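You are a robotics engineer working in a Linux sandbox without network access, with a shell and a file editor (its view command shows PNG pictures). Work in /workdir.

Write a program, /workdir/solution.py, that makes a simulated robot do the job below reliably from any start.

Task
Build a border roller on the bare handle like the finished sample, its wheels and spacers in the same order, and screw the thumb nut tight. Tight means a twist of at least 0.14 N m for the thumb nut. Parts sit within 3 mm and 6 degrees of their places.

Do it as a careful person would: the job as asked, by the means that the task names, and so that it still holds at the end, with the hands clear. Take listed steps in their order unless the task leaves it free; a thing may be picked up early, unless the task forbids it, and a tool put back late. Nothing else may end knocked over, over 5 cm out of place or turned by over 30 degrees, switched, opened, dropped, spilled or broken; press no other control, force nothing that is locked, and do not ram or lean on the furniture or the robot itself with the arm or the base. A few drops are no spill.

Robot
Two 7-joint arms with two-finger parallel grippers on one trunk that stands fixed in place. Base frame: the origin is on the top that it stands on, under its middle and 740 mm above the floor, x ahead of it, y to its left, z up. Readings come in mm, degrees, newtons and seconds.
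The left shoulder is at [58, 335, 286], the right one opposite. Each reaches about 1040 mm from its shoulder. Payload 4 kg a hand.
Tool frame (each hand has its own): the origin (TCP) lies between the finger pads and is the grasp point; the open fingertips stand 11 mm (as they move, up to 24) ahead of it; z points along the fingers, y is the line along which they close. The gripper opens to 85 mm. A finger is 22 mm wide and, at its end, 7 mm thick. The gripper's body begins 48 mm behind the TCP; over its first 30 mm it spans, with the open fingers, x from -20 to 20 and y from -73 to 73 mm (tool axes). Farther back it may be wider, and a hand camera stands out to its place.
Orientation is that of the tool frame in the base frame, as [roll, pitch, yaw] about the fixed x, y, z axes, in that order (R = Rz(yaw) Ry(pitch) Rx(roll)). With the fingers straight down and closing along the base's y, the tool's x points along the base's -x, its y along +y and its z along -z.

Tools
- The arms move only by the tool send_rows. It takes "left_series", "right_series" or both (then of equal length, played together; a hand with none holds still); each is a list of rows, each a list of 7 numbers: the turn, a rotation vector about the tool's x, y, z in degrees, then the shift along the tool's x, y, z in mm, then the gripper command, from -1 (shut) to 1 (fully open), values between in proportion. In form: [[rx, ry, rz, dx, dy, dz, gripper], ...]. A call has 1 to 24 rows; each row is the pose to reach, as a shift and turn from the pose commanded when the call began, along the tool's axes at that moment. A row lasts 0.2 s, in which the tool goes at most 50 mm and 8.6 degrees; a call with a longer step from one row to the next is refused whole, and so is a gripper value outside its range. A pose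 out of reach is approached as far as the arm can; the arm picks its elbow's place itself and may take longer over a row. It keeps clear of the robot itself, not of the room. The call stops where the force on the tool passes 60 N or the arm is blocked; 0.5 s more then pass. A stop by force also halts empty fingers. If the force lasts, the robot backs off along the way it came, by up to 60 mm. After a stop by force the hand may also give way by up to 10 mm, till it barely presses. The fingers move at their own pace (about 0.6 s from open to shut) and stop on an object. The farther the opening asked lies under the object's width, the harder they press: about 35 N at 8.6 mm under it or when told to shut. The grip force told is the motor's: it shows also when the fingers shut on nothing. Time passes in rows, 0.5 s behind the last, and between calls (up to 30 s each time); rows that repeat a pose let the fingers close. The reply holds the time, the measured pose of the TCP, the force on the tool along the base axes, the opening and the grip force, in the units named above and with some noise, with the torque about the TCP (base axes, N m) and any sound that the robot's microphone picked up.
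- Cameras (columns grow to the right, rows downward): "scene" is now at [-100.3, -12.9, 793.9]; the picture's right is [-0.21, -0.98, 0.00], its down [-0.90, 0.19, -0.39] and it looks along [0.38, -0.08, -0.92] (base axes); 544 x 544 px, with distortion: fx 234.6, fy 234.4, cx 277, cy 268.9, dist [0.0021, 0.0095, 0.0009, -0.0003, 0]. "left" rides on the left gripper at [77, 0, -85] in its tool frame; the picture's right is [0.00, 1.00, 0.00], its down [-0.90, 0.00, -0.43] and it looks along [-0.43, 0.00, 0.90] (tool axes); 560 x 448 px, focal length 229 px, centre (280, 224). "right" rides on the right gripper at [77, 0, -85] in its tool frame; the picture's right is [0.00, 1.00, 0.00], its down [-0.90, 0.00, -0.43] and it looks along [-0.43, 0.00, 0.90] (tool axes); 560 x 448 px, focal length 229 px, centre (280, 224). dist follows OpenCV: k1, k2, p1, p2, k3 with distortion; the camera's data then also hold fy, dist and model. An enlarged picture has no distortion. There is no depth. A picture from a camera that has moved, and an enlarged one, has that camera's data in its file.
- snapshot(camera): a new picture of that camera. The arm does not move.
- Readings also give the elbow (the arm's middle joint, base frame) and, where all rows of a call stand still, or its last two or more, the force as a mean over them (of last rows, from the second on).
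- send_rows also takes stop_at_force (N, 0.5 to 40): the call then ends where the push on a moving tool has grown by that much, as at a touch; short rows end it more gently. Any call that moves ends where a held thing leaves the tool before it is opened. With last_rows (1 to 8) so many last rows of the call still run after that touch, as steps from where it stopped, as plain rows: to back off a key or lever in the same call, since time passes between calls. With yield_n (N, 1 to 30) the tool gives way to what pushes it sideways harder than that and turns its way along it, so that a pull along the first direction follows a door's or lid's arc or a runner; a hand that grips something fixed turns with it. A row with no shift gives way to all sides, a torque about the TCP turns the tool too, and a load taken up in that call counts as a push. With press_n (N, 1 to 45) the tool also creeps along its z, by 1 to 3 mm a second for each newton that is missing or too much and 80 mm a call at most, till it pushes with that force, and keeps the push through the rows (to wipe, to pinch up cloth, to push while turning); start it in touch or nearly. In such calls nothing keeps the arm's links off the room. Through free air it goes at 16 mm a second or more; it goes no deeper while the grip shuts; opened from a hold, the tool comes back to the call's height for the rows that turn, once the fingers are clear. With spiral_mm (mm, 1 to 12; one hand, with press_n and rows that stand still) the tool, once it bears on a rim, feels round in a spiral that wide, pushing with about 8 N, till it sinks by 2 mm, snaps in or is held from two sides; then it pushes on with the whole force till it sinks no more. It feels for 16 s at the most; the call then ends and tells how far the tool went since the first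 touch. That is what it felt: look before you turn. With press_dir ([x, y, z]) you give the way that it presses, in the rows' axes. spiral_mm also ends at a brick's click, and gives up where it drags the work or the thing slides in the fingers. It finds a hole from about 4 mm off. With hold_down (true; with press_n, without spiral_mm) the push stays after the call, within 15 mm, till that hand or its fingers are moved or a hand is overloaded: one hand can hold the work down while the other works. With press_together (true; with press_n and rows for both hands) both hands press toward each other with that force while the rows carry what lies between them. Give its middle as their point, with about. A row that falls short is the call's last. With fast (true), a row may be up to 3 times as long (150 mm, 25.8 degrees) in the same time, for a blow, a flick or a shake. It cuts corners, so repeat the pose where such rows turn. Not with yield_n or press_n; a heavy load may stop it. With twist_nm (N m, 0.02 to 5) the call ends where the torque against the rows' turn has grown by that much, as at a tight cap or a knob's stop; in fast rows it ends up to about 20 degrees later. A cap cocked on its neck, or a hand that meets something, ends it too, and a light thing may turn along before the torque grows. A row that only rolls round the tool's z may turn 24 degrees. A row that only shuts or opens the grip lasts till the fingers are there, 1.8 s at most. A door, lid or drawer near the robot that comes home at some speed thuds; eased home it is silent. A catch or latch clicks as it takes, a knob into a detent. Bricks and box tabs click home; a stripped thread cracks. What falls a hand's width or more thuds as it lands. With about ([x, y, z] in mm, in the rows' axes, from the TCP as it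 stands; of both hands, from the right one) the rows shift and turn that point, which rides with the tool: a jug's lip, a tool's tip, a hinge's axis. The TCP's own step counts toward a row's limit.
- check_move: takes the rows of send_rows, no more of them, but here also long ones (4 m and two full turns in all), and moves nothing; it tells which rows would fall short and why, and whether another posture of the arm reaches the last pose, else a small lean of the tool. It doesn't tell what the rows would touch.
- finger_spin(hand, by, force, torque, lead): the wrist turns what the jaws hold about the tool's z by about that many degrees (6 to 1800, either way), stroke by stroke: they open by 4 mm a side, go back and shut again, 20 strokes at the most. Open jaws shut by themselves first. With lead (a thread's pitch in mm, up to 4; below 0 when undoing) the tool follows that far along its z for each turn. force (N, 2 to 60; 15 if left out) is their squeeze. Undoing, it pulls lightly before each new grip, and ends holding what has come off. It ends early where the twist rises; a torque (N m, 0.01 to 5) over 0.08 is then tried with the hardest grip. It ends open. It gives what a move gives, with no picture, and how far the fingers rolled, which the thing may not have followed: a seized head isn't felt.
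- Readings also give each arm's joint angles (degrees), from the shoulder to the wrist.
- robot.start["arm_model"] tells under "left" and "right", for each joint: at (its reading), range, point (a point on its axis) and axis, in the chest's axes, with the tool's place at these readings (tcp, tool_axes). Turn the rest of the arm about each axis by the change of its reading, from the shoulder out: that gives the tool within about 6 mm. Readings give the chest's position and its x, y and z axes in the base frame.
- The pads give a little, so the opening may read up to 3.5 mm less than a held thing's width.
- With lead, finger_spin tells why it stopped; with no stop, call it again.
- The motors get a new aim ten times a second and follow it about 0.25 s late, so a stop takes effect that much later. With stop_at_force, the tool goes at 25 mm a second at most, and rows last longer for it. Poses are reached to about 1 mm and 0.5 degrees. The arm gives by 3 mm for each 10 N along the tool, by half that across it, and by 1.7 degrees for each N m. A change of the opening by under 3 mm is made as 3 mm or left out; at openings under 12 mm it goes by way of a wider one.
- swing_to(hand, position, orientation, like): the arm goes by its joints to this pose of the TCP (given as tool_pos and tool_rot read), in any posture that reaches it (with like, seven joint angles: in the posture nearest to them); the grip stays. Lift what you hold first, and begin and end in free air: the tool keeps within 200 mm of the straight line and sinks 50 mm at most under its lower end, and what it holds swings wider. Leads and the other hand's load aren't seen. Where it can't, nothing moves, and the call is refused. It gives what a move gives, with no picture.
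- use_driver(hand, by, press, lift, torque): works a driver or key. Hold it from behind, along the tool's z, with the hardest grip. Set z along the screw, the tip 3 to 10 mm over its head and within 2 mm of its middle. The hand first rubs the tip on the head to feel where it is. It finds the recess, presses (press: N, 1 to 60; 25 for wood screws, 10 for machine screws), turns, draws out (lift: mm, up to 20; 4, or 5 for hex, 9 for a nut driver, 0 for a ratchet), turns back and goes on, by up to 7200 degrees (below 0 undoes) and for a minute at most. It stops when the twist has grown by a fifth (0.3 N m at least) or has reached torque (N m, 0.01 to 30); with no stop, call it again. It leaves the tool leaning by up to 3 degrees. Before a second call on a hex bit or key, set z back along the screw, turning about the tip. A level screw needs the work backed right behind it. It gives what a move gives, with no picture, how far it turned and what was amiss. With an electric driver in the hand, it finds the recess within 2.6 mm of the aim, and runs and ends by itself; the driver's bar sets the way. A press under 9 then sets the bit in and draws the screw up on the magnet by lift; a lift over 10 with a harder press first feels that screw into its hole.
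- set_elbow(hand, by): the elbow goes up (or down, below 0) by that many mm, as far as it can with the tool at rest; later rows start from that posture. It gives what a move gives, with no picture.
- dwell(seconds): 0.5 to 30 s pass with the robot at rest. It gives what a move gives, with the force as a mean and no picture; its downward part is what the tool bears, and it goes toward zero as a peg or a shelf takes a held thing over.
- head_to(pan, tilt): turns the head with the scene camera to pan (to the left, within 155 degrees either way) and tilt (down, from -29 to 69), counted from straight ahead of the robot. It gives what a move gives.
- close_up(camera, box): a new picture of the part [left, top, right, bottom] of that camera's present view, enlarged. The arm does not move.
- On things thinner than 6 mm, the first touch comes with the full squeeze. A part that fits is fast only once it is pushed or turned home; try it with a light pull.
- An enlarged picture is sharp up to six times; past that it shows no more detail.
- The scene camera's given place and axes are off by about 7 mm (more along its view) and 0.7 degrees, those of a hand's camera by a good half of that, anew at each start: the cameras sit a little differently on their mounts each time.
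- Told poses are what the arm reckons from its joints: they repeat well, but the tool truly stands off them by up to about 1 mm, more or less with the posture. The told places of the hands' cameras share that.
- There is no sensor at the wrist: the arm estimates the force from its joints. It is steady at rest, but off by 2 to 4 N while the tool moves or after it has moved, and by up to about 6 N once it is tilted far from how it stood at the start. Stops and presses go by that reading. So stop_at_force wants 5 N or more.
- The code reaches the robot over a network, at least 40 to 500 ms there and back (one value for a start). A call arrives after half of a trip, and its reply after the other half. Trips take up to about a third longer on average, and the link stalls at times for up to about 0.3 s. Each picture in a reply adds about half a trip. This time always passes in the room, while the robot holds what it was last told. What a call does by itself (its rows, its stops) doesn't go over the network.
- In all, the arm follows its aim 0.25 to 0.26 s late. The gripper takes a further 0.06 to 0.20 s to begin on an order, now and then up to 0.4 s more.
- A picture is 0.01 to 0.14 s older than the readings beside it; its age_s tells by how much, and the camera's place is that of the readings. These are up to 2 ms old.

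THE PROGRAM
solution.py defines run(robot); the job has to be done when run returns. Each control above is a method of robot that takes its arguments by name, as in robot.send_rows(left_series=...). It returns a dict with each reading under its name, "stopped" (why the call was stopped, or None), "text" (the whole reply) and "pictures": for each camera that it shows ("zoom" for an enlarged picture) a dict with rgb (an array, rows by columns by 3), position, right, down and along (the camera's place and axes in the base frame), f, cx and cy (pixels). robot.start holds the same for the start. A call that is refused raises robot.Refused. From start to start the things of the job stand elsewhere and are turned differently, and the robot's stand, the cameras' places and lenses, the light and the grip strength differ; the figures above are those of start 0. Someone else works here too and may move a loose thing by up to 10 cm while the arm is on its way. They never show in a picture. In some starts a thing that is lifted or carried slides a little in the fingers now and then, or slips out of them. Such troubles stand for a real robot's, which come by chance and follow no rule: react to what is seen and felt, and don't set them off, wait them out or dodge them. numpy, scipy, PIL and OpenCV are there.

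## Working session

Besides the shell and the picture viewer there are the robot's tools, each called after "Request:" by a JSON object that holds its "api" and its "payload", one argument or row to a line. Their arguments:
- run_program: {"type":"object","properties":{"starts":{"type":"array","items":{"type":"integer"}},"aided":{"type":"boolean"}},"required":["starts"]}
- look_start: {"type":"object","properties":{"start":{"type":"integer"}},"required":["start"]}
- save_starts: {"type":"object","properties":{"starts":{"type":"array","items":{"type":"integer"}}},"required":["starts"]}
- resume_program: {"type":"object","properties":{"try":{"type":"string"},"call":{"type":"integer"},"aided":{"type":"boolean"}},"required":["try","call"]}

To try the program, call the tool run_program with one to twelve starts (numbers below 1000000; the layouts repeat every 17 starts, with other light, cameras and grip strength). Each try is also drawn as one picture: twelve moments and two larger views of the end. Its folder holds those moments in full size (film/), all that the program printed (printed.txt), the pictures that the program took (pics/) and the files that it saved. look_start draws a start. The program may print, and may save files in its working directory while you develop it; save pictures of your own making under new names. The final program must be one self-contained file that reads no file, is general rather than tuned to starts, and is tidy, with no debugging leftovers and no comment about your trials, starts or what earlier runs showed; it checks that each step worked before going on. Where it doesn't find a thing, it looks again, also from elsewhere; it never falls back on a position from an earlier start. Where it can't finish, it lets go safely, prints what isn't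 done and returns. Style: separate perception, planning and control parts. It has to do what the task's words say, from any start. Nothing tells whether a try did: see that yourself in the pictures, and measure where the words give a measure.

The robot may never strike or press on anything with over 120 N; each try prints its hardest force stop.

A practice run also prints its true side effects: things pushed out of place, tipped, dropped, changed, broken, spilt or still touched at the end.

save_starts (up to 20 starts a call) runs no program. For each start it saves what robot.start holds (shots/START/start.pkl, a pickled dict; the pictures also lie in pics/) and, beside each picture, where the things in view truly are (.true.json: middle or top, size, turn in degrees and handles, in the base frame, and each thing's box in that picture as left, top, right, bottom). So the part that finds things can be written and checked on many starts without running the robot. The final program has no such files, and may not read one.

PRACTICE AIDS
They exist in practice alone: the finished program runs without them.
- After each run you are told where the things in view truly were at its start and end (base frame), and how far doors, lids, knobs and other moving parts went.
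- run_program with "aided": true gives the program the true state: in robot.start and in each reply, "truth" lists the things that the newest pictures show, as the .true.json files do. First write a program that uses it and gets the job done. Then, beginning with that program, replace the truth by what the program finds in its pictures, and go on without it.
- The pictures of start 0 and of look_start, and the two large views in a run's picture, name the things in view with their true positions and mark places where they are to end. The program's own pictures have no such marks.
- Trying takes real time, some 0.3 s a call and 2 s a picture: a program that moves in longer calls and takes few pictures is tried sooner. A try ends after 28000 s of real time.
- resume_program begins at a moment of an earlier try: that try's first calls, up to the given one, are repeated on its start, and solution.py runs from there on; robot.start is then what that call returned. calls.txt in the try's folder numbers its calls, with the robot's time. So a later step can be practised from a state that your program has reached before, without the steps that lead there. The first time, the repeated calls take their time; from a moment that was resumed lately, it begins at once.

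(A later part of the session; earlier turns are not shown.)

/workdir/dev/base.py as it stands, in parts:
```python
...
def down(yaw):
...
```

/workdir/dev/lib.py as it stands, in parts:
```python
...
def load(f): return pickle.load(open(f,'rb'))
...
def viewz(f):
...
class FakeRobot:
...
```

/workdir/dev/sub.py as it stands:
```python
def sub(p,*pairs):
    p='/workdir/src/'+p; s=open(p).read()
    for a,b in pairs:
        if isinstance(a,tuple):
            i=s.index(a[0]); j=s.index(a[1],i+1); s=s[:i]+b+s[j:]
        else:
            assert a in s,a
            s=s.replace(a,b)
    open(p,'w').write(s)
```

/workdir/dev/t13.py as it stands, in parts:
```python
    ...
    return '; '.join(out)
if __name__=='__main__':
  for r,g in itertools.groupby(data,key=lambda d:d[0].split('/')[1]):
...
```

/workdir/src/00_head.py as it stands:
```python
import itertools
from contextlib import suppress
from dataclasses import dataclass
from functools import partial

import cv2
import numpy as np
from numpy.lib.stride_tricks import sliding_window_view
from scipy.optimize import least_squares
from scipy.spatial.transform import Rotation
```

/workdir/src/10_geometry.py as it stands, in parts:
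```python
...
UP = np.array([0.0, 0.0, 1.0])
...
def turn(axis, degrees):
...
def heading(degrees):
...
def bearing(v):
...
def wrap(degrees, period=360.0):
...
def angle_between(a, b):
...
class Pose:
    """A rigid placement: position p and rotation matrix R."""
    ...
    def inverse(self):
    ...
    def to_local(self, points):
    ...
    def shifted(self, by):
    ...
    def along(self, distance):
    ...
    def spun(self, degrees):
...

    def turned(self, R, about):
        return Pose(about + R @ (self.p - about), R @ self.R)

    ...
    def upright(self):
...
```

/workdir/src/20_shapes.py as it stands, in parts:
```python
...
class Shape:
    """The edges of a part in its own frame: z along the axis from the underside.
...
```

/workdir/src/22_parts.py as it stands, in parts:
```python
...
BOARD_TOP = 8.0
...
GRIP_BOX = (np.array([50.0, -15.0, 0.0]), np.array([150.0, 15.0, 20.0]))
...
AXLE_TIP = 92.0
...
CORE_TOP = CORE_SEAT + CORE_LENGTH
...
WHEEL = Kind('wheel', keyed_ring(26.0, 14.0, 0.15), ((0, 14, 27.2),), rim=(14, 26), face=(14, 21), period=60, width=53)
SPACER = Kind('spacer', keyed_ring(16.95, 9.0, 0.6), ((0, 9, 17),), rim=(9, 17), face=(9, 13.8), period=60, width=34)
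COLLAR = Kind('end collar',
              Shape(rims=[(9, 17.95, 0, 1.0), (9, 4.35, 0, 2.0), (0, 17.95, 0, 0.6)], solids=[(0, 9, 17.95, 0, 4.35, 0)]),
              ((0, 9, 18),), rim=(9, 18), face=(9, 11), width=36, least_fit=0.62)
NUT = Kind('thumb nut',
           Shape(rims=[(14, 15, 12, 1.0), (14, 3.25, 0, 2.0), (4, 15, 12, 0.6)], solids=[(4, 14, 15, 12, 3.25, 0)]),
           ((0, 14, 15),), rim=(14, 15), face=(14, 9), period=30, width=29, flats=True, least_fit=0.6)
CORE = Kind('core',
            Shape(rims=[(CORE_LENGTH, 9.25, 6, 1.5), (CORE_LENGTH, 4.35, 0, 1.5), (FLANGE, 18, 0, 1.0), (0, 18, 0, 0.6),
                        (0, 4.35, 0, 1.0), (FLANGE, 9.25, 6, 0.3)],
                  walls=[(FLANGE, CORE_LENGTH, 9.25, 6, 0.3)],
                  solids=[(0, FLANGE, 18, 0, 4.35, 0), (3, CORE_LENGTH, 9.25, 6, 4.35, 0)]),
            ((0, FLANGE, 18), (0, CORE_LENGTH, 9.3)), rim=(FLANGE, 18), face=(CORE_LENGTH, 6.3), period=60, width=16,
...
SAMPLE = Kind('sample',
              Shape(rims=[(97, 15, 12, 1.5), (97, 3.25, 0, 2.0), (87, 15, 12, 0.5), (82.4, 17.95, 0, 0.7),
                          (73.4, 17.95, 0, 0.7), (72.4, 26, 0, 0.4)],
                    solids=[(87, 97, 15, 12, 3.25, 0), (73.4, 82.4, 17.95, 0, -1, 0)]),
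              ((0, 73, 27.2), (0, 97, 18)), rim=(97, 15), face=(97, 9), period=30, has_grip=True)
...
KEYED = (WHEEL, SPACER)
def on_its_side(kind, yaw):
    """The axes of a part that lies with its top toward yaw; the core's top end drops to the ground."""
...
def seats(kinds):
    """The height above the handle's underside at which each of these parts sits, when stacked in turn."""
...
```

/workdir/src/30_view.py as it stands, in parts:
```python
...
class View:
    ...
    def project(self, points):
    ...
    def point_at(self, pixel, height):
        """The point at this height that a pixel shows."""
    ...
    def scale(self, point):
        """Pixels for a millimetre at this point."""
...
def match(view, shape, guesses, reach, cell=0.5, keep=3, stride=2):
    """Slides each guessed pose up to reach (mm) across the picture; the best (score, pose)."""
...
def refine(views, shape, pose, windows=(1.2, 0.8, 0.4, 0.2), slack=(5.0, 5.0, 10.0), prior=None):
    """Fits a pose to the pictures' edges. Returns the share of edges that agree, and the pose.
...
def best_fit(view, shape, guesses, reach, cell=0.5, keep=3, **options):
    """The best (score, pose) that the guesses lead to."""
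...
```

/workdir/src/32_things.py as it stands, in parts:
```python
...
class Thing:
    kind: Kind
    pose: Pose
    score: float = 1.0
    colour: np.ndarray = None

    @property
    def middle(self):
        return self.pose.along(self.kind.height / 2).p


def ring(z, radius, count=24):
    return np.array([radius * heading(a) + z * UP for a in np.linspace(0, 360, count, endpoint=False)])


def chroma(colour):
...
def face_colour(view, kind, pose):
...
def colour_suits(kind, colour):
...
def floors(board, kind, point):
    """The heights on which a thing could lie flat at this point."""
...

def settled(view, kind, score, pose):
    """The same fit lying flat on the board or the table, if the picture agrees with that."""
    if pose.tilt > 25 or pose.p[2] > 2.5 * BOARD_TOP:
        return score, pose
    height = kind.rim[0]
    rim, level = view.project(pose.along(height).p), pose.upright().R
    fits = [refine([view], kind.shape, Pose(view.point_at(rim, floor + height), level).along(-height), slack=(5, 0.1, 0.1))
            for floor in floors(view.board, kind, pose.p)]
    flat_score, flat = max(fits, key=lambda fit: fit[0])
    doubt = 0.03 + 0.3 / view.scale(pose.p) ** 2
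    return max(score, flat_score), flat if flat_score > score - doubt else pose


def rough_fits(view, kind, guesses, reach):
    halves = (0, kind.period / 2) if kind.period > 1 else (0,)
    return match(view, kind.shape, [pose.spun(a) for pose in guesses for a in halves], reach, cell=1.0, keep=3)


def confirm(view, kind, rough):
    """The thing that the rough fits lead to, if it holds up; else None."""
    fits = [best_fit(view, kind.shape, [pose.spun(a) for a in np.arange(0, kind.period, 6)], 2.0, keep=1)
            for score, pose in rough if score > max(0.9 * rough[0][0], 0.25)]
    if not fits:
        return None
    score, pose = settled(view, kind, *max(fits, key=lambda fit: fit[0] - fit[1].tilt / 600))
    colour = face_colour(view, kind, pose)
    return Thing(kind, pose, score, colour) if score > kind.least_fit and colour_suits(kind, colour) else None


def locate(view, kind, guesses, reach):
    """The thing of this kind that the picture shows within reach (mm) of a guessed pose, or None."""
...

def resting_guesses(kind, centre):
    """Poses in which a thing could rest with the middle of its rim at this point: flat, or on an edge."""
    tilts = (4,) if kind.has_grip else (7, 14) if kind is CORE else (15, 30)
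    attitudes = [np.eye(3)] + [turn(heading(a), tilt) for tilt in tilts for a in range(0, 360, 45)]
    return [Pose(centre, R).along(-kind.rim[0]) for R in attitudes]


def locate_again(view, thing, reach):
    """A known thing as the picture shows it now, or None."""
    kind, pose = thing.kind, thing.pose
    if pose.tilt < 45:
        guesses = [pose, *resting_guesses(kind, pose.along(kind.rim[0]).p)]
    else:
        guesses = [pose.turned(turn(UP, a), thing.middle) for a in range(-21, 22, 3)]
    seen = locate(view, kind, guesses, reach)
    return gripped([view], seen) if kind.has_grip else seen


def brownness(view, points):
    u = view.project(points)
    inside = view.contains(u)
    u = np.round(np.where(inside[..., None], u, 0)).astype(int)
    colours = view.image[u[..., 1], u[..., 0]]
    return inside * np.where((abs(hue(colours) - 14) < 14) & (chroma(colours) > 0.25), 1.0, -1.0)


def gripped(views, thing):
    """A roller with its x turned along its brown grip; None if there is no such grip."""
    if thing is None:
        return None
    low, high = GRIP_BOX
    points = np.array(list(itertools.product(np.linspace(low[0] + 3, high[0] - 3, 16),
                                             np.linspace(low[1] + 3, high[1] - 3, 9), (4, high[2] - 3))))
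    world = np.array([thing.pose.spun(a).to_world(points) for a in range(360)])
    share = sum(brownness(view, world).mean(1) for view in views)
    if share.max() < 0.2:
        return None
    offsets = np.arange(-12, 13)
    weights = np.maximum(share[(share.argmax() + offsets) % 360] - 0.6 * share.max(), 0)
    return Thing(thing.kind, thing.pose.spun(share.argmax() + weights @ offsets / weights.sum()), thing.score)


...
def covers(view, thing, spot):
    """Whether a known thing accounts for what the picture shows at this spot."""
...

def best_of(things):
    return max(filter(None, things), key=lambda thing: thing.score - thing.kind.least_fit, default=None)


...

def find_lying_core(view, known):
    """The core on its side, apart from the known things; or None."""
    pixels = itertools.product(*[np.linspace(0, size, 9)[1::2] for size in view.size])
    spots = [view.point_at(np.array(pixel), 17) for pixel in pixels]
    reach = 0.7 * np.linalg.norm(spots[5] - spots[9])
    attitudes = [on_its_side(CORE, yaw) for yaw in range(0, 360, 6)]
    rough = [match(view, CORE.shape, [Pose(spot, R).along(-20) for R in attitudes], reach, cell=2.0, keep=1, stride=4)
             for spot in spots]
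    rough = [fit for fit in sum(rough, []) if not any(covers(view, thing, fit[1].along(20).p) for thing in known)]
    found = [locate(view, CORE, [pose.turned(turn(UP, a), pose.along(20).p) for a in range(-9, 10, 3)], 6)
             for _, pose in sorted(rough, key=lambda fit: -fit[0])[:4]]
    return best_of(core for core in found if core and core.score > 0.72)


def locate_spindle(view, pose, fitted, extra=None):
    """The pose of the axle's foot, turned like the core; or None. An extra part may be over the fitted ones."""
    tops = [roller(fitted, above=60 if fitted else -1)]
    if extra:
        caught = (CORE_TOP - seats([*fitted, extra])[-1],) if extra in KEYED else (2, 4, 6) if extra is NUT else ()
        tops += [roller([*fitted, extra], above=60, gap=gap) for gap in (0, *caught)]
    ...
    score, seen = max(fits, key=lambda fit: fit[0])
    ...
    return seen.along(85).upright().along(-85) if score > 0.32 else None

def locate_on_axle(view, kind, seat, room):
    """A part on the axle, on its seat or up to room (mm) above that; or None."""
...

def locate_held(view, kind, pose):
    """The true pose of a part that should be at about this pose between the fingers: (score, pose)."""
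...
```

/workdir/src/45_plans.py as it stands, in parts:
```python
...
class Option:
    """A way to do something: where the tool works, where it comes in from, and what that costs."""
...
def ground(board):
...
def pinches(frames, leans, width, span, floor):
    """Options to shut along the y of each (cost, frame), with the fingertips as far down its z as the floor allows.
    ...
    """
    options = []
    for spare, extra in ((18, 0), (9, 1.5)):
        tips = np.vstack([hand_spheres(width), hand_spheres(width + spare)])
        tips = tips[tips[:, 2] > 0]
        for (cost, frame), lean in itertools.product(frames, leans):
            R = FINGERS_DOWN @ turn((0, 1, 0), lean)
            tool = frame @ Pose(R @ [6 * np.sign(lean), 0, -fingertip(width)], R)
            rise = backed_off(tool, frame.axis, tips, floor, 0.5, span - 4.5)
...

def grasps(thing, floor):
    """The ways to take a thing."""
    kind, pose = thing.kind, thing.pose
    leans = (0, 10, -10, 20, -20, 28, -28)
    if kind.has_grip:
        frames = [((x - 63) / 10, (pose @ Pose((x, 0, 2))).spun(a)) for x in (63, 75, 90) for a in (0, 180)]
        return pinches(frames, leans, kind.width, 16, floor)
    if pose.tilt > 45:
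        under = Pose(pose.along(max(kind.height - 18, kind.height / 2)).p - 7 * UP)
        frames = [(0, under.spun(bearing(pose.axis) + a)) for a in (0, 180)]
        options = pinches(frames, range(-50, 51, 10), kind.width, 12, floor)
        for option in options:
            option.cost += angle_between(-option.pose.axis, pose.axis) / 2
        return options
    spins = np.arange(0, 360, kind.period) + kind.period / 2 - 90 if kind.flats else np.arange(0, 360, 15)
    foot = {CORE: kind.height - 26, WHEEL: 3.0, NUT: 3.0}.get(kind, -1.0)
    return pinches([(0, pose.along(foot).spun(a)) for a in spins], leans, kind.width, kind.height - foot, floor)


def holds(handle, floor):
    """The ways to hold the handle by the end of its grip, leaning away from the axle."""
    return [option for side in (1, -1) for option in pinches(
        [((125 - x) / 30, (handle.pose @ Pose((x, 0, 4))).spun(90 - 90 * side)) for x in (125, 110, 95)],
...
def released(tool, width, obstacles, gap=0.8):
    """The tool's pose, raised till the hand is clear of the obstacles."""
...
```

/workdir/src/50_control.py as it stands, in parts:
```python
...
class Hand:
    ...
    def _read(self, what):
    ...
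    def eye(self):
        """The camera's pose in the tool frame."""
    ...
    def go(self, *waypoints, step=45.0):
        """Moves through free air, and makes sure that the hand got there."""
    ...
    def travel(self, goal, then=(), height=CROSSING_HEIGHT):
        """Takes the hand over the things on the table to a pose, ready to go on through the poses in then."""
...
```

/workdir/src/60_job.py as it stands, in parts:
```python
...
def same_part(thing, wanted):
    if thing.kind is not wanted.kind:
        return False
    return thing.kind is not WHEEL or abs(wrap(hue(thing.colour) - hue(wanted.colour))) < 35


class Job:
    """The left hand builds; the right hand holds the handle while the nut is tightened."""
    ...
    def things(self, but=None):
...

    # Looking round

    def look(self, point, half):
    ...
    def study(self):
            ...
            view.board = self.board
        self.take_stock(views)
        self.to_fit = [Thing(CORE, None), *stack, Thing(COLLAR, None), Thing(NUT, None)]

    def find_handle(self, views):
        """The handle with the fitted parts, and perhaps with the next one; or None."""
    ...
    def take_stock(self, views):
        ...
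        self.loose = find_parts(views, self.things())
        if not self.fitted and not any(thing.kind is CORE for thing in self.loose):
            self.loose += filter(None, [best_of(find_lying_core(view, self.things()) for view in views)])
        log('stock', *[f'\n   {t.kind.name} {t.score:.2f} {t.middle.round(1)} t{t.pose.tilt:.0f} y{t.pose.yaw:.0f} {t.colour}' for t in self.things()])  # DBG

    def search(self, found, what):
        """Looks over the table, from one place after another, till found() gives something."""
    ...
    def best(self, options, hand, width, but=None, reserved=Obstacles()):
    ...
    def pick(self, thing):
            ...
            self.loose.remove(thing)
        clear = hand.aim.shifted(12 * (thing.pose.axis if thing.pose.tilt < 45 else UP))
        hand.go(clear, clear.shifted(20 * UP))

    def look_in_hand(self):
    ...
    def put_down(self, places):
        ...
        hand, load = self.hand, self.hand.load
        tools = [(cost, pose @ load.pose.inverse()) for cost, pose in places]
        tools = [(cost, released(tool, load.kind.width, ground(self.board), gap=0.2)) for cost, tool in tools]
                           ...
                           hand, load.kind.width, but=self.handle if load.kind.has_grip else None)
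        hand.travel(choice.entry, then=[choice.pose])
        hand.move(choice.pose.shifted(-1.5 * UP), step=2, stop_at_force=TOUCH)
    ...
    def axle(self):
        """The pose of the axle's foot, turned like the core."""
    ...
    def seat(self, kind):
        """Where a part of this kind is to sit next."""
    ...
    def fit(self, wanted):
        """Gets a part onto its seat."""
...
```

```bash
cd /workdir; sed -n 290,520p src/60_job.py
```

```text
        return self.axle().along(seats([*self.fitted, kind])[-1])

    def way_on(self):
        """Tool poses that lead the load to its seat: beside the axle, where the camera sees both; over it; down."""
        hand, load = self.hand, self.hand.load
        kind = load.kind
        tools = [self.seat(kind).spun(a) @ load.pose.inverse() for a in range(0, 360, 60 if kind in KEYED else 20)]
        tools = [released(tool, kind.width, bulk([self.handle])) for tool in tools]
        choice = self.best([Option(0, tool, tool.shifted(40 * UP), kind.width + 16) for tool in tools], hand, kind.width, but=self.handle)
        above = lifted(choice.pose, hand.spheres, CROSSING_HEIGHT)
        return above.shifted(-48 * heading(above.yaw)), above, choice.pose

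    def line_up(self):
        """Brings the load exactly over the axle; returns the tool's pose with the load on its seat."""
        hand, load = self.hand, self.hand.load
        kind = load.kind
        self.spindle()
        self.look_in_hand()
        if not holds_well(load):
            raise Trouble(f'the {kind.name} has shifted in the fingers')
        spin = (hand.pose @ load.pose).upright().yaw - self.key
        home = self.seat(kind).spun(spin - wrap(spin, 60) if kind in KEYED else spin) @ load.pose.inverse()
        to_tip = self.axle().p[2] + AXLE_TIP - self.seat(kind).p[2]
        hand.go(home.shifted((to_tip + 9) * UP), home.shifted((to_tip + 4) * UP))
        return home

    def slide_on(self):
        """Lowers the load over the axle and lets it go at its seat."""
        hand, kind = self.hand, self.hand.load.kind
        beside, above, down = self.way_on()
        hand.travel(beside, then=[above, down])
        goal = released(self.line_up(), kind.width, bulk([self.handle]))
        for attempt in range(4):
            if attempt < 3:
                hand.move(goal, step=3, stop_at_force=TOUCH)
            else:
                hand.move(hand.aim.shifted(5 * UP))
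                hand.move(hand.aim, press_n=8, spiral_mm=2, press_dir=(hand.aim.R.T @ -UP).tolist())
            hand.check_load()
            log('short', hand.pose.p[2] - goal.p[2])  # DBG
            if hand.pose.p[2] < goal.p[2] + (8 if attempt else 2):
                return hand.let_go()
        raise Trouble(f'the {kind.name} does not slide on')

    def start_nut(self):
        """Sets the nut on the axle's tip and turns it till the thread holds it."""
        hand = self.hand
        beside, above, down = self.way_on()
        hand.travel(above, then=[beside, down])
        self.hold_handle()
        hand.go(beside)
        home = self.line_up()
        hand.move(home, step=1, stop_at_force=5)
        hand.check_load()
        log('nut above home', hand.pose.p - home.p)  # DBG
        if hand.pose.p[2] - home.p[2] > AXLE_TIP - seats([NUT])[0] - 0.5:
            raise Trouble('the nut missed the thread')
        hand.spin(720, PITCH, TWISTS[-1])

    def on_axle(self, wanted):
        """Looks down the axle; returns the wanted part if it is on there, else None."""
        hand, kind = self.hand, wanted.kind
        hand.rise()
        hand.opening = FULL_OPENING
        hand.travel(aiming(self.axle().along(AXLE_TIP).p, (0, 0, 45), tool_facing(-UP, hand.pose.yaw + 180)))
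        self.spindle(extra=kind)
        self.handle.kind = roller(self.fitted)
        seat = self.seat(kind)
        self.rig.tag = 'seat'  # DBG
        view = self.look(seat.along(max(kind.height, 70 - seat.p[2])).p, 50)
        view.blockers = [(self.handle.kind.shape, self.axle())]
        part = locate_on_axle(view, kind, seat, self.axle().along(AXLE_TIP).p[2] - seat.p[2])
        log('seat', kind.name, part and (round(part.score, 2), part.pose.p - seat.p, round(part.pose.tilt, 1)))  # DBG
        return part if part and same_part(part, wanted) else None

    def gap(self, part):
        """How high a part on the axle is over its seat."""
        return part.pose.p[2] - self.seat(part.kind).p[2]

    def push_home(self, part):
        """Presses a part that hangs on the axle down with the fingertips."""
        hand, opening = self.hand, 22 if part.kind in KEYED else 12
        hand.grip(opening)
        tool = aiming(self.seat(part.kind).along(part.kind.height).p, (0, 0, fingertip(opening)), hand.aim.R)
        hand.go(lifted(tool, hand.spheres, CROSSING_HEIGHT - 10))
        hand.move(tool.shifted(-2 * UP), step=3, stop_at_force=2 * TOUCH)

    def fetch(self, wanted):
        """Takes the wanted part into the hand, in a way that suits the axle."""
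        part = self.search(lambda: best_of(thing for thing in self.loose if same_part(thing, wanted)), wanted.kind.name)
        for _ in range(3):
            self.pick(part)
            if holds_well(self.hand.load):
                return
            self.look_in_hand()
            part = self.set_aside()
        raise Trouble(f'the {wanted.kind.name} cannot be taken squarely')

    def put_on(self, wanted):
        """Sees to it that a part is on the axle; returns it as it is seen there."""
        self.settle_handle()
        part = self.on_axle(wanted)
        if part is None:
            self.fetch(wanted)
            self.start_nut() if wanted.kind is NUT else self.slide_on()
            part = self.on_axle(wanted)
        if part is None:
            raise Trouble(f'the {wanted.kind.name} is not on the axle')
        return part

    def fit(self, wanted):
        """Gets a part onto its seat."""
        part = self.put_on(wanted)
        if self.gap(part) > SEAT_TOLERANCE:
            self.push_home(part)
            part = self.put_on(wanted)
        if self.gap(part) > SEAT_TOLERANCE:
            self.pick(part)
            raise Trouble(f'the {part.kind.name} got caught on the axle')
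        self.fitted.append(part.kind)
        self.handle.kind = roller(self.fitted)

    # Tightening

    def hold_handle(self):
        holder, handle = self.holder, self.handle
        if holder.opening == 0:
            return
        hold = self.best(holds(handle, ground(self.board)), holder, handle.kind.width, reserved=sweep(handle))
        holder.opening = hold.opening
        holder.travel(hold.entry, then=[hold.pose])
        self.close_on(holder, hold, handle.kind)

    def release_handle(self):
        holder = self.holder
        if holder.opening == 0:
            holder.grip(holder.width + 18)
        if holder.pose.p[2] < CROSSING_HEIGHT:
            holder.move(holder.aim.along(-45))
        if holder.miss(HOLDER_REST) > 10:
            holder.travel(HOLDER_REST)

    def tighten(self, wanted):
        """Runs the nut down, and twists it till it stays put under a twist well over the one asked for."""
        hand = self.hand
        nut = self.put_on(wanted)
        self.hold_handle()
        twists = list(TWISTS)
        for _ in range(6):
            twist = twists.pop(0) if self.gap(nut) < SEAT_TOLERANCE else twists[0]
            grasp = min(grasps(Thing(NUT, nut.pose.upright()), Obstacles()),
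                        key=lambda option: option.cost + hand.pose.angle_to(option.pose) / 120)
            hand.opening = grasp.opening
            hand.go(grasp.entry)
            self.close_on(hand, grasp, NUT)
            resisted = hand.spin(360 * (max(self.gap(nut), 0) / PITCH + 1.5), PITCH, twist) and hand.spin(45, PITCH, twist)
            nut = self.on_axle(wanted)
            if nut is None or not twists:
                break
            if resisted and self.gap(nut) < SEAT_TOLERANCE:
                return
        raise Trouble('the nut does not get tight')

    # The whole

    def get_rid_of_load(self):
        hand = self.hand
        if hand.load.kind.has_grip:
            self.handle = self.put_down(self.places_for_handle())
        else:
            self.rig.tag = 'glance'  # DBG
            self.handle = self.find_handle([self.look(self.axle().p, 200)]) or self.handle
            self.set_aside()

    def free_hands(self):
        """Leaves both hands empty and over the things on the table."""
        hand = self.hand
        hand.rise()
        self.release_handle()
        if hand.has_load:
            self.get_rid_of_load()
        hand.load = None
        hand.rise()

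    def persist(self, step, *arguments):
        """Carries out a step; after any trouble it frees the hands, looks round afresh and tries again."""
        for attempt in range(ATTEMPTS):
            try:
                if attempt:
                    self.free_hands()
                if attempt and self.handle:
                    self.take_stock(self.overviews(shift=75 * (attempt % 3 == 0)))
                return step(*arguments)
            except Trouble as trouble:
                log('TROUBLE', trouble)  # DBG
                if attempt == ATTEMPTS - 1:
                    raise
                print(f'Trying again: {trouble}.')
                self.cramped = isinstance(trouble, Crowded) and attempt > 0

    def build(self):
        self.persist(self.study)
        while self.to_fit:
            self.persist(self.tighten if self.to_fit[0].kind is NUT else self.fit, self.to_fit[0])
            self.to_fit.pop(0)

    def withdraw(self):
        """Lets go safely and takes the hands clear of the work, as far as that can be done."""
        with suppress(Trouble):
            self.free_hands()
        with suppress(Trouble):
            if self.hand.has_load:
                self.hand.lower_and_let_go()
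            self.hand.travel(BUILDER_REST)
        with suppress(Trouble):
            self.release_handle()


def run(robot):
    job = Job(robot)
    try:
        job.build()
        print('The roller is built like the sample, and its thumb nut is tight.')
    except Trouble as trouble:
        parts = ', '.join(part.kind.name for part in job.to_fit) or 'all parts'
        print(f'Giving up: {trouble}. Not done: fitting {parts}; tightening the thumb nut.')
    finally:
        job.withdraw()
```

```bash
cd /workdir; cp -r src /tmp/src_021; cat > /tmp/e1.py <<'E'
import sys; sys.path.insert(0,'dev')
from sub import sub
sub('10_geometry.py',
("""    @property
    def yaw(self):""","""    @property
    def lying(self):
        return 45 < self.tilt < 135

    @property
    def yaw(self):"""),
("""    def turned(self, R, about):""","""    def overturned(self, height):
        \"\"\"The pose in which a thing of this height fills the same room upside down.\"\"\"
        return self @ Pose(height * UP, turn((1, 0, 0), 180))

    def turned(self, R, about):"""))
sub('22_parts.py',
("""           Shape(rims=[(14, 15, 12, 1.0), (14, 3.25, 0, 2.0), (4, 15, 12, 0.6)], solids=[(4, 14, 15, 12, 3.25, 0)]),
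""","""           Shape(rims=[(14, 15, 12, 1.0), (14, 3.25, 0, 2.0), (4, 15, 12, 0.6), (4, 8, 0, 0.5), (0, 8, 0, 1.0),
                       (0, 3.25, 0, 2.0)],
                 solids=[(4, 14, 15, 12, 3.25, 0), (0, 4.5, 8, 0, 3.25, 0)]),
"""))
sub('32_things.py',
(("def resting_guesses","def brownness"),'''def resting_guesses(kind, centre):
    """Poses in which a thing could rest with the middle of its rim at this point: flat, on an edge, or upside down."""
    tilts = (4,) if kind.has_grip else (7, 14) if kind is CORE else (15, 30)
    attitudes = [np.eye(3)] + [turn(heading(a), tilt) for tilt in tilts for a in range(0, 360, 45)]
    poses = [Pose(centre, R).along(-kind.rim[0]) for R in attitudes]
    return poses + [pose.overturned(kind.height) for pose in poses[:9] if kind is NUT]


def locate_again(view, thing, reach):
    """A known thing as the picture shows it now, or None."""
    kind, pose = thing.kind, thing.pose
    if pose.lying:
        guesses = [pose.turned(turn(UP, a), thing.middle) for a in range(-21, 22, 3)]
    else:
        guesses = [pose, *resting_guesses(kind, thing.head_up.along(kind.rim[0]).p)]
    seen = locate(view, kind, guesses, reach)
    return gripped([view], seen) if kind.has_grip else seen


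'''),
('''        return self.pose.along(self.kind.height / 2).p
''','''        return self.pose.along(self.kind.height / 2).p

    @property
    def head_up(self):
        """Its pose if it stood the right way up in the same place."""
        return self.pose if self.pose.tilt < 90 else self.pose.overturned(self.kind.height)
'''),
(("def settled","def rough_fits"),'''def settled(view, kind, score, pose):
    """The same fit lying flat on the board or the table, if the picture agrees with that."""
    head_up = Thing(kind, pose).head_up
    if head_up.tilt > 25 or head_up.p[2] > 2.5 * BOARD_TOP:
        return score, pose
    height = kind.rim[0]
    rim, level = view.project(head_up.along(height).p), head_up.upright().R
    flats = [Pose(view.point_at(rim, floor + height), level).along(-height) for floor in floors(view.board, kind, pose.p)]
    fits = [refine([view], kind.shape, flat if head_up is pose else flat.overturned(kind.height), slack=(5, 0.1, 0.1))
            for flat in flats]
    flat_score, flat = max(fits, key=lambda fit: fit[0])
    doubt = 0.03 + 0.3 / view.scale(pose.p) ** 2
    return max(score, flat_score), flat if flat_score > score - doubt else pose


'''),
("key=lambda fit: fit[0] - fit[1].tilt / 600))","key=lambda fit: fit[0] - abs(wrap(fit[1].tilt, 180)) / 600))"),
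(("    low, high = GRIP_BOX\n    x, y, _ =","def best_of"),"    return False\n\n\n"),
(("def find_lying_core","def locate_spindle"),'''def find_lying(view, kind, known):
    """A part of this kind on its side, apart from the known things; or None."""
    pixels = itertools.product(*[np.linspace(0, size, 9)[1::2] for size in view.size])
    spots = [view.point_at(np.array(pixel), kind.rim[1] + 2) for pixel in pixels]
    reach, middle = 0.7 * np.linalg.norm(spots[5] - spots[9]), min(kind.height / 2, 20)
    attitudes = [on_its_side(kind, yaw) for yaw in range(0, 360, 6)]
    rough = [match(view, kind.shape, [Pose(spot, R).along(-middle) for R in attitudes], reach, cell=2.0, keep=1, stride=4)
             for spot in spots]
    rough = [fit for fit in sum(rough, []) if not any(covers(view, thing, fit[1].along(middle).p) for thing in known)]
    found = [locate(view, kind, [pose.turned(turn(UP, a), pose.along(middle).p) for a in range(-9, 10, 3)], 6)
             for _, pose in sorted(rough, key=lambda fit: -fit[0])[:4]]
    return best_of(part for part in found if part and part.score > 0.72)


'''))
E
python3 /tmp/e1.py; grep -n "def covers" -A14 src/32_things.py; ls runs | tail -30; cat dev/drops.py; cat dev/show.py
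```

```text
164:def covers(view, thing, spot):
165-    """Whether a known thing accounts for what the picture shows at this spot."""
166-    for z0, z1, radius in thing.kind.drums:
167-        for z in np.linspace(z0, z1, 6):
168-            centre = thing.pose.along(z).p
169-            if np.linalg.norm(view.point_at(view.project(spot), centre[2]) - centre) < radius + 3:
170-                return True
171-    return False
172-
173-
174-def best_of(things):
175-    return max(filter(None, things), key=lambda thing: thing.score - thing.kind.least_fit, default=None)
176-
177-
178-def find_roller(views, kind, known=()):
013_start4
014_start4
015_start4
016_start4
017_start4
018_start4
019_start0
019_start1
019_start4
020_start0
020_start1
020_start4
021_start0
021_start1
021_start10
021_start13
021_start14
021_start15
021_start2
021_start3
021_start5
021_start7
021_start8
021_start9
022_start11
022_start12
022_start16
022_start19
022_start22
022_start6
exec(open('/workdir/dev/lib.py').read())
import re
for run in sorted(sum([glob.glob('runs/'+r) for r in sys.argv[1:]],[])):
    ls=open(run+'/log.txt').read().split('\n'); print(run)
    for i,l in enumerate(ls):
        if not l.startswith('DROP'): continue
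        kind=l[5:l.index('[')].strip(); p=np.array(l[l.index('[')+1:-1].split(),float)
        ns=[int(m[1]) for x in ls[i:i+24] if (m:=re.match(r'# (\d+) close_up left survey',x))][:5]
        ts={ (t['name'],tuple(t['centre'])):t for n in ns for t in loadz(f'{run}/z{n:04d}.pkl')[2] if kind.split()[-1] in t['name'] and 'centre' in t and 'sample' not in t['name']}
        t=min(ts.values(),key=lambda t:np.linalg.norm((t['centre']-p)[:2])) if ts else None
        print('  ',kind,'from z %.0f'%p[2],t and ('moved %.0f z %.0f tilt %s'%(np.linalg.norm((t['centre']-p)[:2]),t['centre'][2],t.get('tilt',0))))
exec(open('/workdir/dev/lib.py').read())
# show.py tag-regex cols W run...
import re
tag,cols,W=sys.argv[1],int(sys.argv[2]),int(sys.argv[3]); ims=[];lb=[]
for r in sys.argv[4:]:
    for f in sorted(glob.glob(f'runs/{r}/z*.pkl')):
        pic,rd,tr,t=loadz(f)
        if re.search(tag,f[-8:-4]+' '+t): ims.append(pic['rgb'][:,:,::-1]); lb.append(f[5:-4].replace('start','')+' '+t)
sheet(ims,cols,W=W,H=W*4//5,labels=lb)
```

```bash
cd /workdir; python3 - <<'E'
exec(open('/workdir/dev/lib.py').read())
v=viewz('runs/022_start22/z0084.pkl')
for t in v.truth: print(t)
E
grep -n "^stock" -A12 runs/022_start22/log.txt | head -50
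```

```text
{'name': 'roller handle', 'centre': [293.0, 35.0, 54.0], 'size': [172.0, 44.0, 92.0], 'yaw': -165.0, 'tilt': 0, 'foot_top_z': [8.0, 100.0]}
{'name': 'roller core', 'centre': [291.0, 21.0, 62.0], 'size': [36.0, 36.0, 65.0], 'yaw': -31.0, 'tilt': 0, 'foot_top_z': [30.0, 95.0]}
{'name': 'pink pattern wheel', 'centre': [491.0, 177.0, 15.0], 'size': [51.0, 52.0, 14.0], 'yaw': 130.0, 'tilt': 0, 'foot_top_z': [8.0, 22.0]}
{'name': 'black spacer', 'centre': [165.0, -112.0, 13.0], 'size': [33.0, 34.0, 9.0], 'yaw': -108.0, 'tilt': 0, 'foot_top_z': [8.0, 17.0]}
{'name': 'green pattern wheel', 'centre': [153.0, -218.0, 15.0], 'size': [51.0, 52.0, 14.0], 'yaw': -76.0, 'tilt': 0, 'foot_top_z': [8.0, 22.0]}
{'name': 'black spacer', 'centre': [590.0, 215.0, 13.0], 'size': [33.0, 34.0, 9.0], 'yaw': -126.0, 'tilt': 0, 'foot_top_z': [8.0, 17.0]}
{'name': 'yellow pattern wheel', 'centre': [280.0, -98.0, 15.0], 'size': [51.0, 52.0, 14.0], 'yaw': 133.0, 'tilt': 0, 'foot_top_z': [8.0, 22.0]}
{'name': 'end collar', 'centre': [97.0, -1.0, 5.0], 'size': [36.0, 36.0, 9.0], 'yaw': 12.0, 'tilt': 0, 'foot_top_z': [0.0, 9.0]}
{'name': 'thumb nut', 'centre': [358.0, -117.0, 7.0], 'size': [30.0, 30.0, 14.0], 'yaw': 42.0, 'tilt': 0, 'foot_top_z': [0.0, 14.0]}
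{'name': 'roller parts board', 'centre': [336.0, 32.0, 4.0], 'size': [660.0, 210.0, 8.0], 'yaw': 45.0, 'tilt': 0, 'foot_top_z': [0.0, 8.0]}
{'name': 'sample roller', 'centre': [450.0, 231.0, 56.0], 'size': [176.0, 52.0, 97.0], 'yaw': 45.0, 'tilt': 0, 'foot_top_z': [8.0, 105.0]}
{'name': 'green t-shirt', 'centre': [381.0, 386.0, 23.0], 'corners': [[504.0, 371.0, 14.0], [412.0, 496.0, 23.0], [312.0, 466.0, 2.0], [329.0, 277.0, 5.0]], 'top_z': 60.0, 'own_corners': [[458.0, 337.0, 2.0], [450.0, 429.0, 15.0], [404.0, 488.0, 11.0], [334.0, 290.0, 1.0]], 'lies_open': 0.24, 'neck': [328.0, 485.0, 14.0]}
33:stock 
34-   sample 0.80 [406.1 187.   56.5] t0 y45 None 
35-   handle 0.62 [197.7  99.9  54. ] t0 y-15 None 
36-   wheel 0.74 [489.9 176.5  15. ] t0 y41 [184. 111. 129.] 
37-   spacer 0.68 [589.2 214.6  12.5] t0 y84 [65.  63.5 62. ] 
38-   thumb nut 0.83 [ 356.9 -117.6    7. ] t0 y11 [193. 150.  49.] 
39-   wheel 0.76 [279.9 -98.   15. ] t0 y44 [183.  151.5  57. ] 
40-   end collar 0.85 [96.4 -1.2  4.5] t0 y-0 [125. 121. 114.] 
41-   core 0.79 [209.6 -61.8  40.3] t0 y89 [167.5 162.  146. ] 
42-   spacer 0.70 [ 164.9 -112.1   12.5] t0 y42 [42. 41. 40.] 
43-   wheel 0.76 [ 153.1 -218.1   15. ] t0 y16 [ 71.  124.5  85. ]
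44-option 0.9 [258.66  83.94  33.84] lean 0 yaw -15 open 48
45-# 30 66.5 send_rows left  [258.2, 84.4, 127.8] [-180.0, 0.1, 165.3] F [-0.2, -0.1, -0.6] T [0.26, 0.06, -0.06] w 85.2 0.1 q [10, 28, -55, 124, 34, 44, 108] 
--
69:stock 
70-   sample 0.80 [406.1 187.   56.5] t0 y45 None 
71-   handle 0.64 [207.8  47.9  54. ] t0 y25 None 
72-   wheel 0.75 [490.2 176.3  15. ] t0 y41 [188. 113. 132.] 
73-   spacer 0.68 [589.4 214.3  12.5] t0 y86 [69.5 68.  67. ] 
74-   wheel 0.75 [279.9 -97.6  15. ] t0 y43 [190.  158.   58.5] 
75-   end collar 0.85 [96.4 -0.7  4.5] t0 y0 [128.  124.  117.5] 
76-   thumb nut 0.84 [ 357.2 -117.5    7. ] t0 y12 [228.5 184.5  65. ] 
77-   core 0.80 [209.6 -61.4  40.3] t0 y88 [173. 167. 151.] 
78-   spacer 0.68 [ 165.  -111.7   12.5] t0 y42 [45. 44. 42.] 
79-   wheel 0.74 [ 153.  -218.2   15. ] t0 y15 [ 67.5 122.   82. ]
80-option 0.2 [265.08  74.27  33.84] lean 0 yaw 25 open 48
81-# 49 109.9 send_rows left  [264.8, 74.4, 127.2] [179.9, -0.3, -155.1] F [0.1, -3.0, 0.6] T [0.44, -0.07, 0.03] w 85.2 0.1 q [14, 27, -48, 122, 29, 43, 74] 
--
136:stock 
137-   sample 0.80 [406.1 187.   56.5] t0 y45 None 
138-   handle 0.71 [354.6  50.7  54. ] t0 y-166 None 
139-   wheel 0.75 [490.  176.9  15. ] t0 y41 [176.5 106.  124. ] 
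140-   spacer 0.68 [589.1 215.   12.5] t0 y85 [63.5 64.  62. ] 
141-   wheel 0.76 [280.3 -97.7  15. ] t0 y42 [203.5 167.5  63.5] 
142-   end collar 0.86 [96.8 -0.7  4.5] t0 y-0 [138.  132.5 126. ] 
143-   thumb nut 0.85 [ 357.6 -117.6    7. ] t0 y12 [245.  197.5  71. ] 
144-   spacer 0.69 [ 165.3 -111.7   12.5] t0 y42 [48.  47.5 46. ] 
145-   wheel 0.75 [ 152.9 -218.2   15. ] t0 y14 [ 67. 120.  81.]
146-# 89 192.4 send_rows left  [355.0, 51.4, 144.8] [-179.9, 0.0, -135.0] F [-0.6, -0.7, -0.5] T [0.08, -0.2, 0.02] w 85.2 0.0 q [18, 30, -36, 107, 22, 50, 70] 
147-# 90 close_up left spindle
148-spindle [0.72, 0.38] [354.82  50.61  92.97] 0.17 1.1
--
161:stock 
162-   sample 0.80 [406.1 187.   56.5] t0 y45 None 
163-   handle 0.67 [354.4  50.8  54. ] t0 y-166 None 
164-   wheel 0.75 [490.  176.4  15. ] t0 y41 [185.5 112.  129. ] 
165-   spacer 0.68 [589.1 214.4  12.5] t0 y83 [68.  67.  65.5] 
166-   wheel 0.76 [280.  -97.7  15. ] t0 y42 [207. 171.  65.] 
167-   end collar 0.86 [96.6 -0.7  4.5] t0 y-0 [140. 137. 128.] 
168-   thumb nut 0.83 [ 357.3 -117.6    7. ] t0 y12 [246.5 198.   70.5] 
```

```bash
cd /workdir; cat > /tmp/e2.py <<'E'
import sys; sys.path.insert(0,'dev')
from sub import sub
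sub('32_things.py',
(("    for z0, z1, radius in thing.kind.drums:\n        for z in np.linspace","def best_of"),'''    discs = [(thing.pose.along(z).p, radius) for z0, z1, radius in thing.kind.drums for z in np.linspace(z0, z1, 6)]
    return any(np.linalg.norm(view.point_at(view.project(spot), centre[2]) - centre) < radius + 3 for centre, radius in discs)


'''))
sub('60_job.py',
("""        if not self.fitted and not any(thing.kind is CORE for thing in self.loose):
            self.loose += filter(None, [best_of(find_lying_core(view, self.things()) for view in views)])
""","""        for wanted in self.to_fit[:1]:
            if not self.loose_part(wanted):
                self.loose += filter(None, [best_of(find_lying(view, wanted.kind, self.things()) for view in views)])
"""),
("""        self.take_stock(views)
        self.to_fit = [Thing(CORE, None), *stack, Thing(COLLAR, None), Thing(NUT, None)]
""","""        self.to_fit = [Thing(CORE, None), *stack, Thing(COLLAR, None), Thing(NUT, None)]
        self.take_stock(views)
"""),
("""    # Looking round
""","""    def loose_part(self, wanted):
        return best_of(thing for thing in self.loose if same_part(thing, wanted))

    # Looking round
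"""),
("self.search(lambda: best_of(thing for thing in self.loose if same_part(thing, wanted)), wanted.kind.name)","self.search(lambda: self.loose_part(wanted), wanted.kind.name)"))
E
python3 /tmp/e2.py
cat > dev/t_stock.py <<'E'
exec(open('/workdir/dev/lib.py').read())
import re,multiprocessing as mp
_log=log
def log(*a): pass
NAMES={'roller core':CORE,'black spacer':SPACER,'end collar':COLLAR,'thumb nut':NUT}
def kind_of(n): return WHEEL if 'wheel' in n else NAMES.get(n)
def job(a):
    run,ns=a
    vs=[viewz(f'{run}/z{n:04d}.pkl') for n in ns]
    last=viewz(sorted(glob.glob(run+'/z*.pkl'))[-1])
    j=Job(FakeRobot(int(run.split('start')[1])%17))
    txt=open(run+'/log.txt').read()
    l=re.search(r'^board (.*)$',txt,re.M)[1].replace('[',' ').replace(']',' ').split()
    j.board=Pose([float(x) for x in l[:3]]).spun(float(l[3]))
    m=re.search(r'sample [\d.]+ \[(.*?)\] t\S+ y(\S+)',txt); p=np.array(m[1].split(),float)
    j.sample=Thing(SAMPLE,Pose(p-48.5*UP).spun(float(m[2])))
    for v in vs: v.camera=v.told@Pose(*last.rd['mount']); v.board=j.board
    tr={}
    for v in vs:
        for t in v.truth:
            if 'centre' in t and (kind_of(t['name']) or t['name']=='roller handle'): tr[(t['name'],tuple(np.round(np.array(t['centre'])/4)))]=t
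    tr=list(tr.values()); h=[t for t in tr if t['name']=='roller handle']
    if not h: return f'{run} {ns[0]} no handle in truth'
    h=h[0]; foot=np.array(h['centre'])-64*heading(h['yaw'])
    on=sorted([t for t in tr if kind_of(t['name']) and np.hypot(*(t['centre']-foot)[:2])<6],key=lambda t:t['centre'][2]-(99 if 'core' in t['name'] else 0))
    loose=[t for t in tr if kind_of(t['name']) and t not in on]
    j.fitted=[kind_of(t['name']) for t in on if kind_of(t['name']) is not NUT]
    order=[CORE,WHEEL,SPACER,WHEEL,SPACER,WHEEL,COLLAR,NUT]
    nk=order[len(j.fitted)]
    j.to_fit=[Thing(nk,None,colour=[np.array([184,111,129.]),np.array([71,124,85.]),np.array([183,151,57.])][min(2,j.fitted.count(WHEEL))])]
    t0=time.time(); j.take_stock(vs); out=[]
    if j.handle is None: out.append('NO HANDLE')
    elif np.hypot(*(j.handle.pose.p-foot)[:2])>6: out.append(f'HANDLE OFF {j.handle.pose.p} {foot}')
    used=set()
    for t in loose:
        c=[x for x in j.loose if x.kind is kind_of(t['name']) and np.hypot(*(x.middle-t['centre'])[:2])<14]
        if not c: out.append(f"MISS {t['name']} {t['centre']} t{t['tilt']}")
        else:
            x=c[0]; used.add(id(x)); d=np.linalg.norm(x.middle-t['centre'])
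            if d>4 or abs(x.pose.tilt-t['tilt'])>12 or t['tilt']>40: out.append(f"off {t['name']} {d:.1f} tilt {x.pose.tilt:.0f} vs {t['tilt']} s{x.score:.2f}")
    out+=[f'FALSE {x.kind.name} {x.score:.2f} {x.middle} t{x.pose.tilt:.0f}' for x in j.loose if id(x) not in used]
    return f'{run[5:]} {ns[0]} n{len(j.fitted)} {time.time()-t0:.0f}s '+'; '.join(out) if out else None
if __name__=='__main__':
    tasks=[]
    for run in sorted(sum([glob.glob('runs/'+r) for r in sys.argv[1:]],[])):
        ns=[int(m) for m in re.findall(r'# (\d+) close_up left survey',open(run+'/log.txt').read())]
        tasks+=[(run,ns[i:i+5]) for i in range(0,len(ns)-4,5)]
    print(len(tasks),'surveys')
    with mp.Pool(2) as p:
        for r in p.imap(job,tasks):
            if r: print(r,flush=True)
E
export OMP_NUM_THREADS=1 OPENBLAS_NUM_THREADS=1; time python3 dev/t_stock.py '021_*' '022_*'
```

```text
107 surveys
021_start1 5 n0 23s off roller core 3.1 tilt 98 vs 98 s0.85
021_start1 49 n0 18s off roller core 2.8 tilt 98 vs 98 s0.84
021_start10 5 n0 12s off end collar 5.6 tilt 0 vs 18 s0.82
021_start10 62 n0 12s off end collar 5.6 tilt 0 vs 18 s0.77
021_start10 163 n4 25s off end collar 5.6 tilt 0 vs 18 s0.79
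021_start10 176 n4 23s off end collar 5.6 tilt 0 vs 18 s0.78
021_start13 5 n0 18s MISS roller core [157.0, 67.0, 13.0] t98; off green pattern wheel 3.7 tilt 0 vs 14 s0.80
021_start13 74 n0 14s off green pattern wheel 3.1 tilt 0 vs 14 s0.77
021_start3 5 n0 13s off end collar 5.0 tilt 0 vs 17 s0.81
021_start7 5 n0 14s off green pattern wheel 7.3 tilt 0 vs 15 s0.71
021_start7 73 n1 16s off green pattern wheel 2.9 tilt 0 vs 15 s0.71; MISS black spacer [603.0, 148.0, 12.0] t29
021_start7 125 n2 18s off green pattern wheel 2.9 tilt 0 vs 15 s0.72
021_start9 5 n0 13s MISS thumb nut [509.0, 46.0, 11.0] t36
022_start11 92 n1 16s off pink pattern wheel 2.4 tilt 0 vs 180 s0.74
022_start11 202 n3 22s MISS end collar [78.0, -161.0, 5.0] t0
022_start12 129 n1 17s off pink pattern wheel 1.2 tilt 0 vs 180 s0.69
022_start12 230 n4 22s off black spacer 0.6 tilt 0 vs 180 s0.64
Still running in the background as job /tmp/bash_jobs.1000/ae9adb18b0cd (pid 4754).
```

```bash
cd /workdir; cat > /tmp/e3.py <<'E'
import sys; sys.path.insert(0,'dev')
from sub import sub
sub('45_plans.py',
(("def grasps(","def holds("),'''def grasps(thing, floor):
    """The ways to take a thing; one that has fallen over is taken as nearly from its top as can be."""
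    kind, pose = thing.kind, thing.pose
    leans = (0, 10, -10, 20, -20, 28, -28)
    if kind.has_grip:
        frames = [((x - 63) / 10, (pose @ Pose((x, 0, 2))).spun(a)) for x in (63, 75, 90) for a in (0, 180)]
        return pinches(frames, leans, kind.width, 16, floor)
    if pose.lying:
        base, span = Pose(pose.along(max(kind.height - 18, kind.height / 2)).p - 7 * UP), 12
        spins = bearing(pose.axis) + np.array([0, 180])
    else:
        foot = {CORE: kind.height - 26, WHEEL: 3.0, NUT: 3.0}.get(kind, -1.0)
        base, span = thing.head_up.along(foot), kind.height - foot
        spins = np.arange(0, 360, kind.period) + kind.period / 2 - 90 if kind.flats else np.arange(0, 360, 15)
    frames = [(0, base.spun(a)) for a in spins]
    if pose.tilt < 45:
        return pinches(frames, leans, kind.width, span, floor)
    return [replace(option, cost=option.cost + angle_between(-option.pose.axis, pose.axis) / 2)
            for option in pinches(frames, range(-50, 51, 10), kind.width, span, floor)]


'''))
sub('00_head.py',("import dataclass","import dataclass, replace"))
sub('32_things.py',
(("def locate_on_axle","def locate_held"),'''def locate_on_axle(view, kind, axle, seat):
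    """A part on the axle: on its seat (a height), higher up, or hanging askew on the core's top; or None."""
    guesses = [axle.along(z).spun(a) for z in np.arange(seat, AXLE_TIP, 1.5) for a in np.arange(0, kind.period, 10)]
    score, pose = best_fit(view, kind.shape, guesses, 0.8, keep=4, slack=(0.4, 3, 2))
    colour = face_colour(view, kind, pose)
    if score > kind.least_fit and colour_suits(kind, colour):
        return Thing(kind, pose, score, colour)
    askew = resting_guesses(kind, axle.along(CORE_TOP + kind.rim[0] + 3).p)
    part = locate(view, kind, askew, 8) if kind in KEYED else None
    return part if part and axle.to_local(part.middle)[2] > CORE_TOP - kind.height else None


'''))
sub('60_job.py',
("locate_on_axle(view, kind, seat, self.axle().along(AXLE_TIP).p[2] - seat.p[2])","locate_on_axle(view, kind, self.axle(), seats([*self.fitted, kind])[-1])"),
("""        clear = hand.aim.shifted(12 * (thing.pose.axis if thing.pose.tilt < 45 else UP))
        hand.go(clear, clear.shifted(20 * UP))
""","""        hand.go(hand.aim.shifted(12 * UP), hand.aim.shifted(32 * UP))
"""),
(("        tools = [(cost, pose @ load.pose.inverse()) for cost, pose in places]","        hand.travel(choice.entry"),'''        options = []
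        for cost, pose in places:
            resting = pose @ load.pose.inverse()
            tool = released(resting, load.kind.width, ground(self.board), gap=0.2)
            options.append(Option(cost + 2 * (tool.p - resting.p)[2], tool, tool.shifted(25 * UP), load.kind.width + 16))
        choice = self.best(options, hand, load.kind.width, but=self.handle if load.kind.has_grip else None)
'''),
("(8 if attempt else 2)","(6.5 if attempt else 2)"),
("""        for _ in range(3):
            self.pick(part)""","""        for _ in range(5):
            self.pick(part)"""))
sub('50_control.py',
("""    @property
    def force(self):
        return np.array(self._read('contact_force'), float)

""",""))
E
python3 /tmp/e3.py; grep -n "\.force" src/* dev/dbg.py dev/drop.py; cat /tmp/bash_jobs.1000/ae9adb18b0cd/stdout | tail -n +19
```

```text
022_start19 74 n0 18s MISS roller core [350.0, 30.0, 21.0] t98
022_start19 87 n0 18s MISS roller core [350.0, 30.0, 21.0] t98
022_start19 97 n0 17s off roller core 3.0 tilt 98 vs 98 s0.80; off thumb nut 2.5 tilt 17 vs 0 s0.80
```

```bash
cd /workdir; cat /tmp/bash_jobs.1000/ae9adb18b0cd/stdout | tail -n +19; for r in 021_start13 022_start19; do grep -n "^stock" -A11 runs/$r/log.txt | grep -E "stock|core" | head -14; done
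```

```text
022_start19 74 n0 18s MISS roller core [350.0, 30.0, 21.0] t98
022_start19 87 n0 18s MISS roller core [350.0, 30.0, 21.0] t98
022_start19 97 n0 17s off roller core 3.0 tilt 98 vs 98 s0.80; off thumb nut 2.5 tilt 17 vs 0 s0.80
022_start22 80 n0 18s MISS roller core [291.0, 21.0, 62.0] t0
022_start22 93 n0 18s MISS roller core [291.0, 21.0, 62.0] t0
022_start22 103 n0 14s off roller core 22.3 tilt 0 vs 0 s0.60
022_start22 113 n0 18s MISS roller core [291.0, 21.0, 62.0] t0; MISS thumb nut [358.0, -117.0, 7.0] t0
022_start22 123 n0 19s MISS roller core [291.0, 21.0, 62.0] t0
022_start22 136 n0 19s MISS roller core [291.0, 21.0, 62.0] t0
022_start22 146 n0 19s MISS roller core [291.0, 21.0, 62.0] t0
022_start22 156 n0 17s MISS roller core [291.0, 21.0, 62.0] t0; MISS thumb nut [358.0, -117.0, 7.0] t0
022_start22 166 n0 20s MISS roller core [291.0, 21.0, 62.0] t0
022_start22 179 n0 20s MISS roller core [291.0, 21.0, 62.0] t0
022_start22 189 n0 19s MISS roller core [291.0, 21.0, 62.0] t0
022_start22 199 n0 18s MISS roller core [291.0, 21.0, 62.0] t0; MISS thumb nut [358.0, -117.0, 7.0] t0
022_start22 209 n0 19s MISS roller core [291.0, 21.0, 62.0] t0
022_start22 222 n0 19s MISS roller core [291.0, 21.0, 62.0] t0
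022_start22 232 n0 19s MISS roller core [291.0, 21.0, 62.0] t0
022_start22 242 n0 17s MISS roller core [291.0, 21.0, 62.0] t0; MISS thumb nut [358.0, -117.0, 7.0] t0
022_start6 74 n1 17s off pink pattern wheel 6.5 tilt 0 vs 14 s0.68
022_start6 321 n7 27s off thumb nut 1.5 tilt 0 vs 180 s0.90
022_start6 344 n7 27s off thumb nut 1.2 tilt 0 vs 180 s0.90
022_start6 396 n7 31s FALSE thumb nut 0.86 [616.86 564.43  17.19] t90
022_start6 443 n7 34s FALSE thumb nut 0.79 [274.22 114.16  15.9 ] t100
022_start6 481 n7 30s FALSE thumb nut 0.78 [483.06 307.49  15.12] t97
022_start6 494 n7 30s FALSE thumb nut 0.80 [266.86 112.21  16.21] t100
022_start6 504 n7 32s FALSE thumb nut 0.91 [570.48 330.56  18.04] t90
022_start6 514 n7 31s FALSE thumb nut 0.83 [479.74 306.13  16.52] t90
31:stock 
41-   core 0.87 [156.1  65.2  14.6] t98 y31 [227.  215.  197.5]
119:stock 
126-   core 0.88 [284.1 -73.4  40.3] t0 y-2 [229. 218. 203.] 
291:stock 
31:stock 
38-   core 0.78 [263.1   3.6  40.3] t0 y79 [232. 227. 213.] 
67:stock 
74-   core 0.78 [263.    3.8  40.3] t0 y79 [205. 201. 188.] 
128:stock 
153:stock 
173:stock 
183-   core 0.78 [349.5  31.7  21.9] t98 y17 [232.  228.5 217. ]
259:stock 
301:stock 
342:stock 
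417:stock 
523:stock 
594:stock 
```

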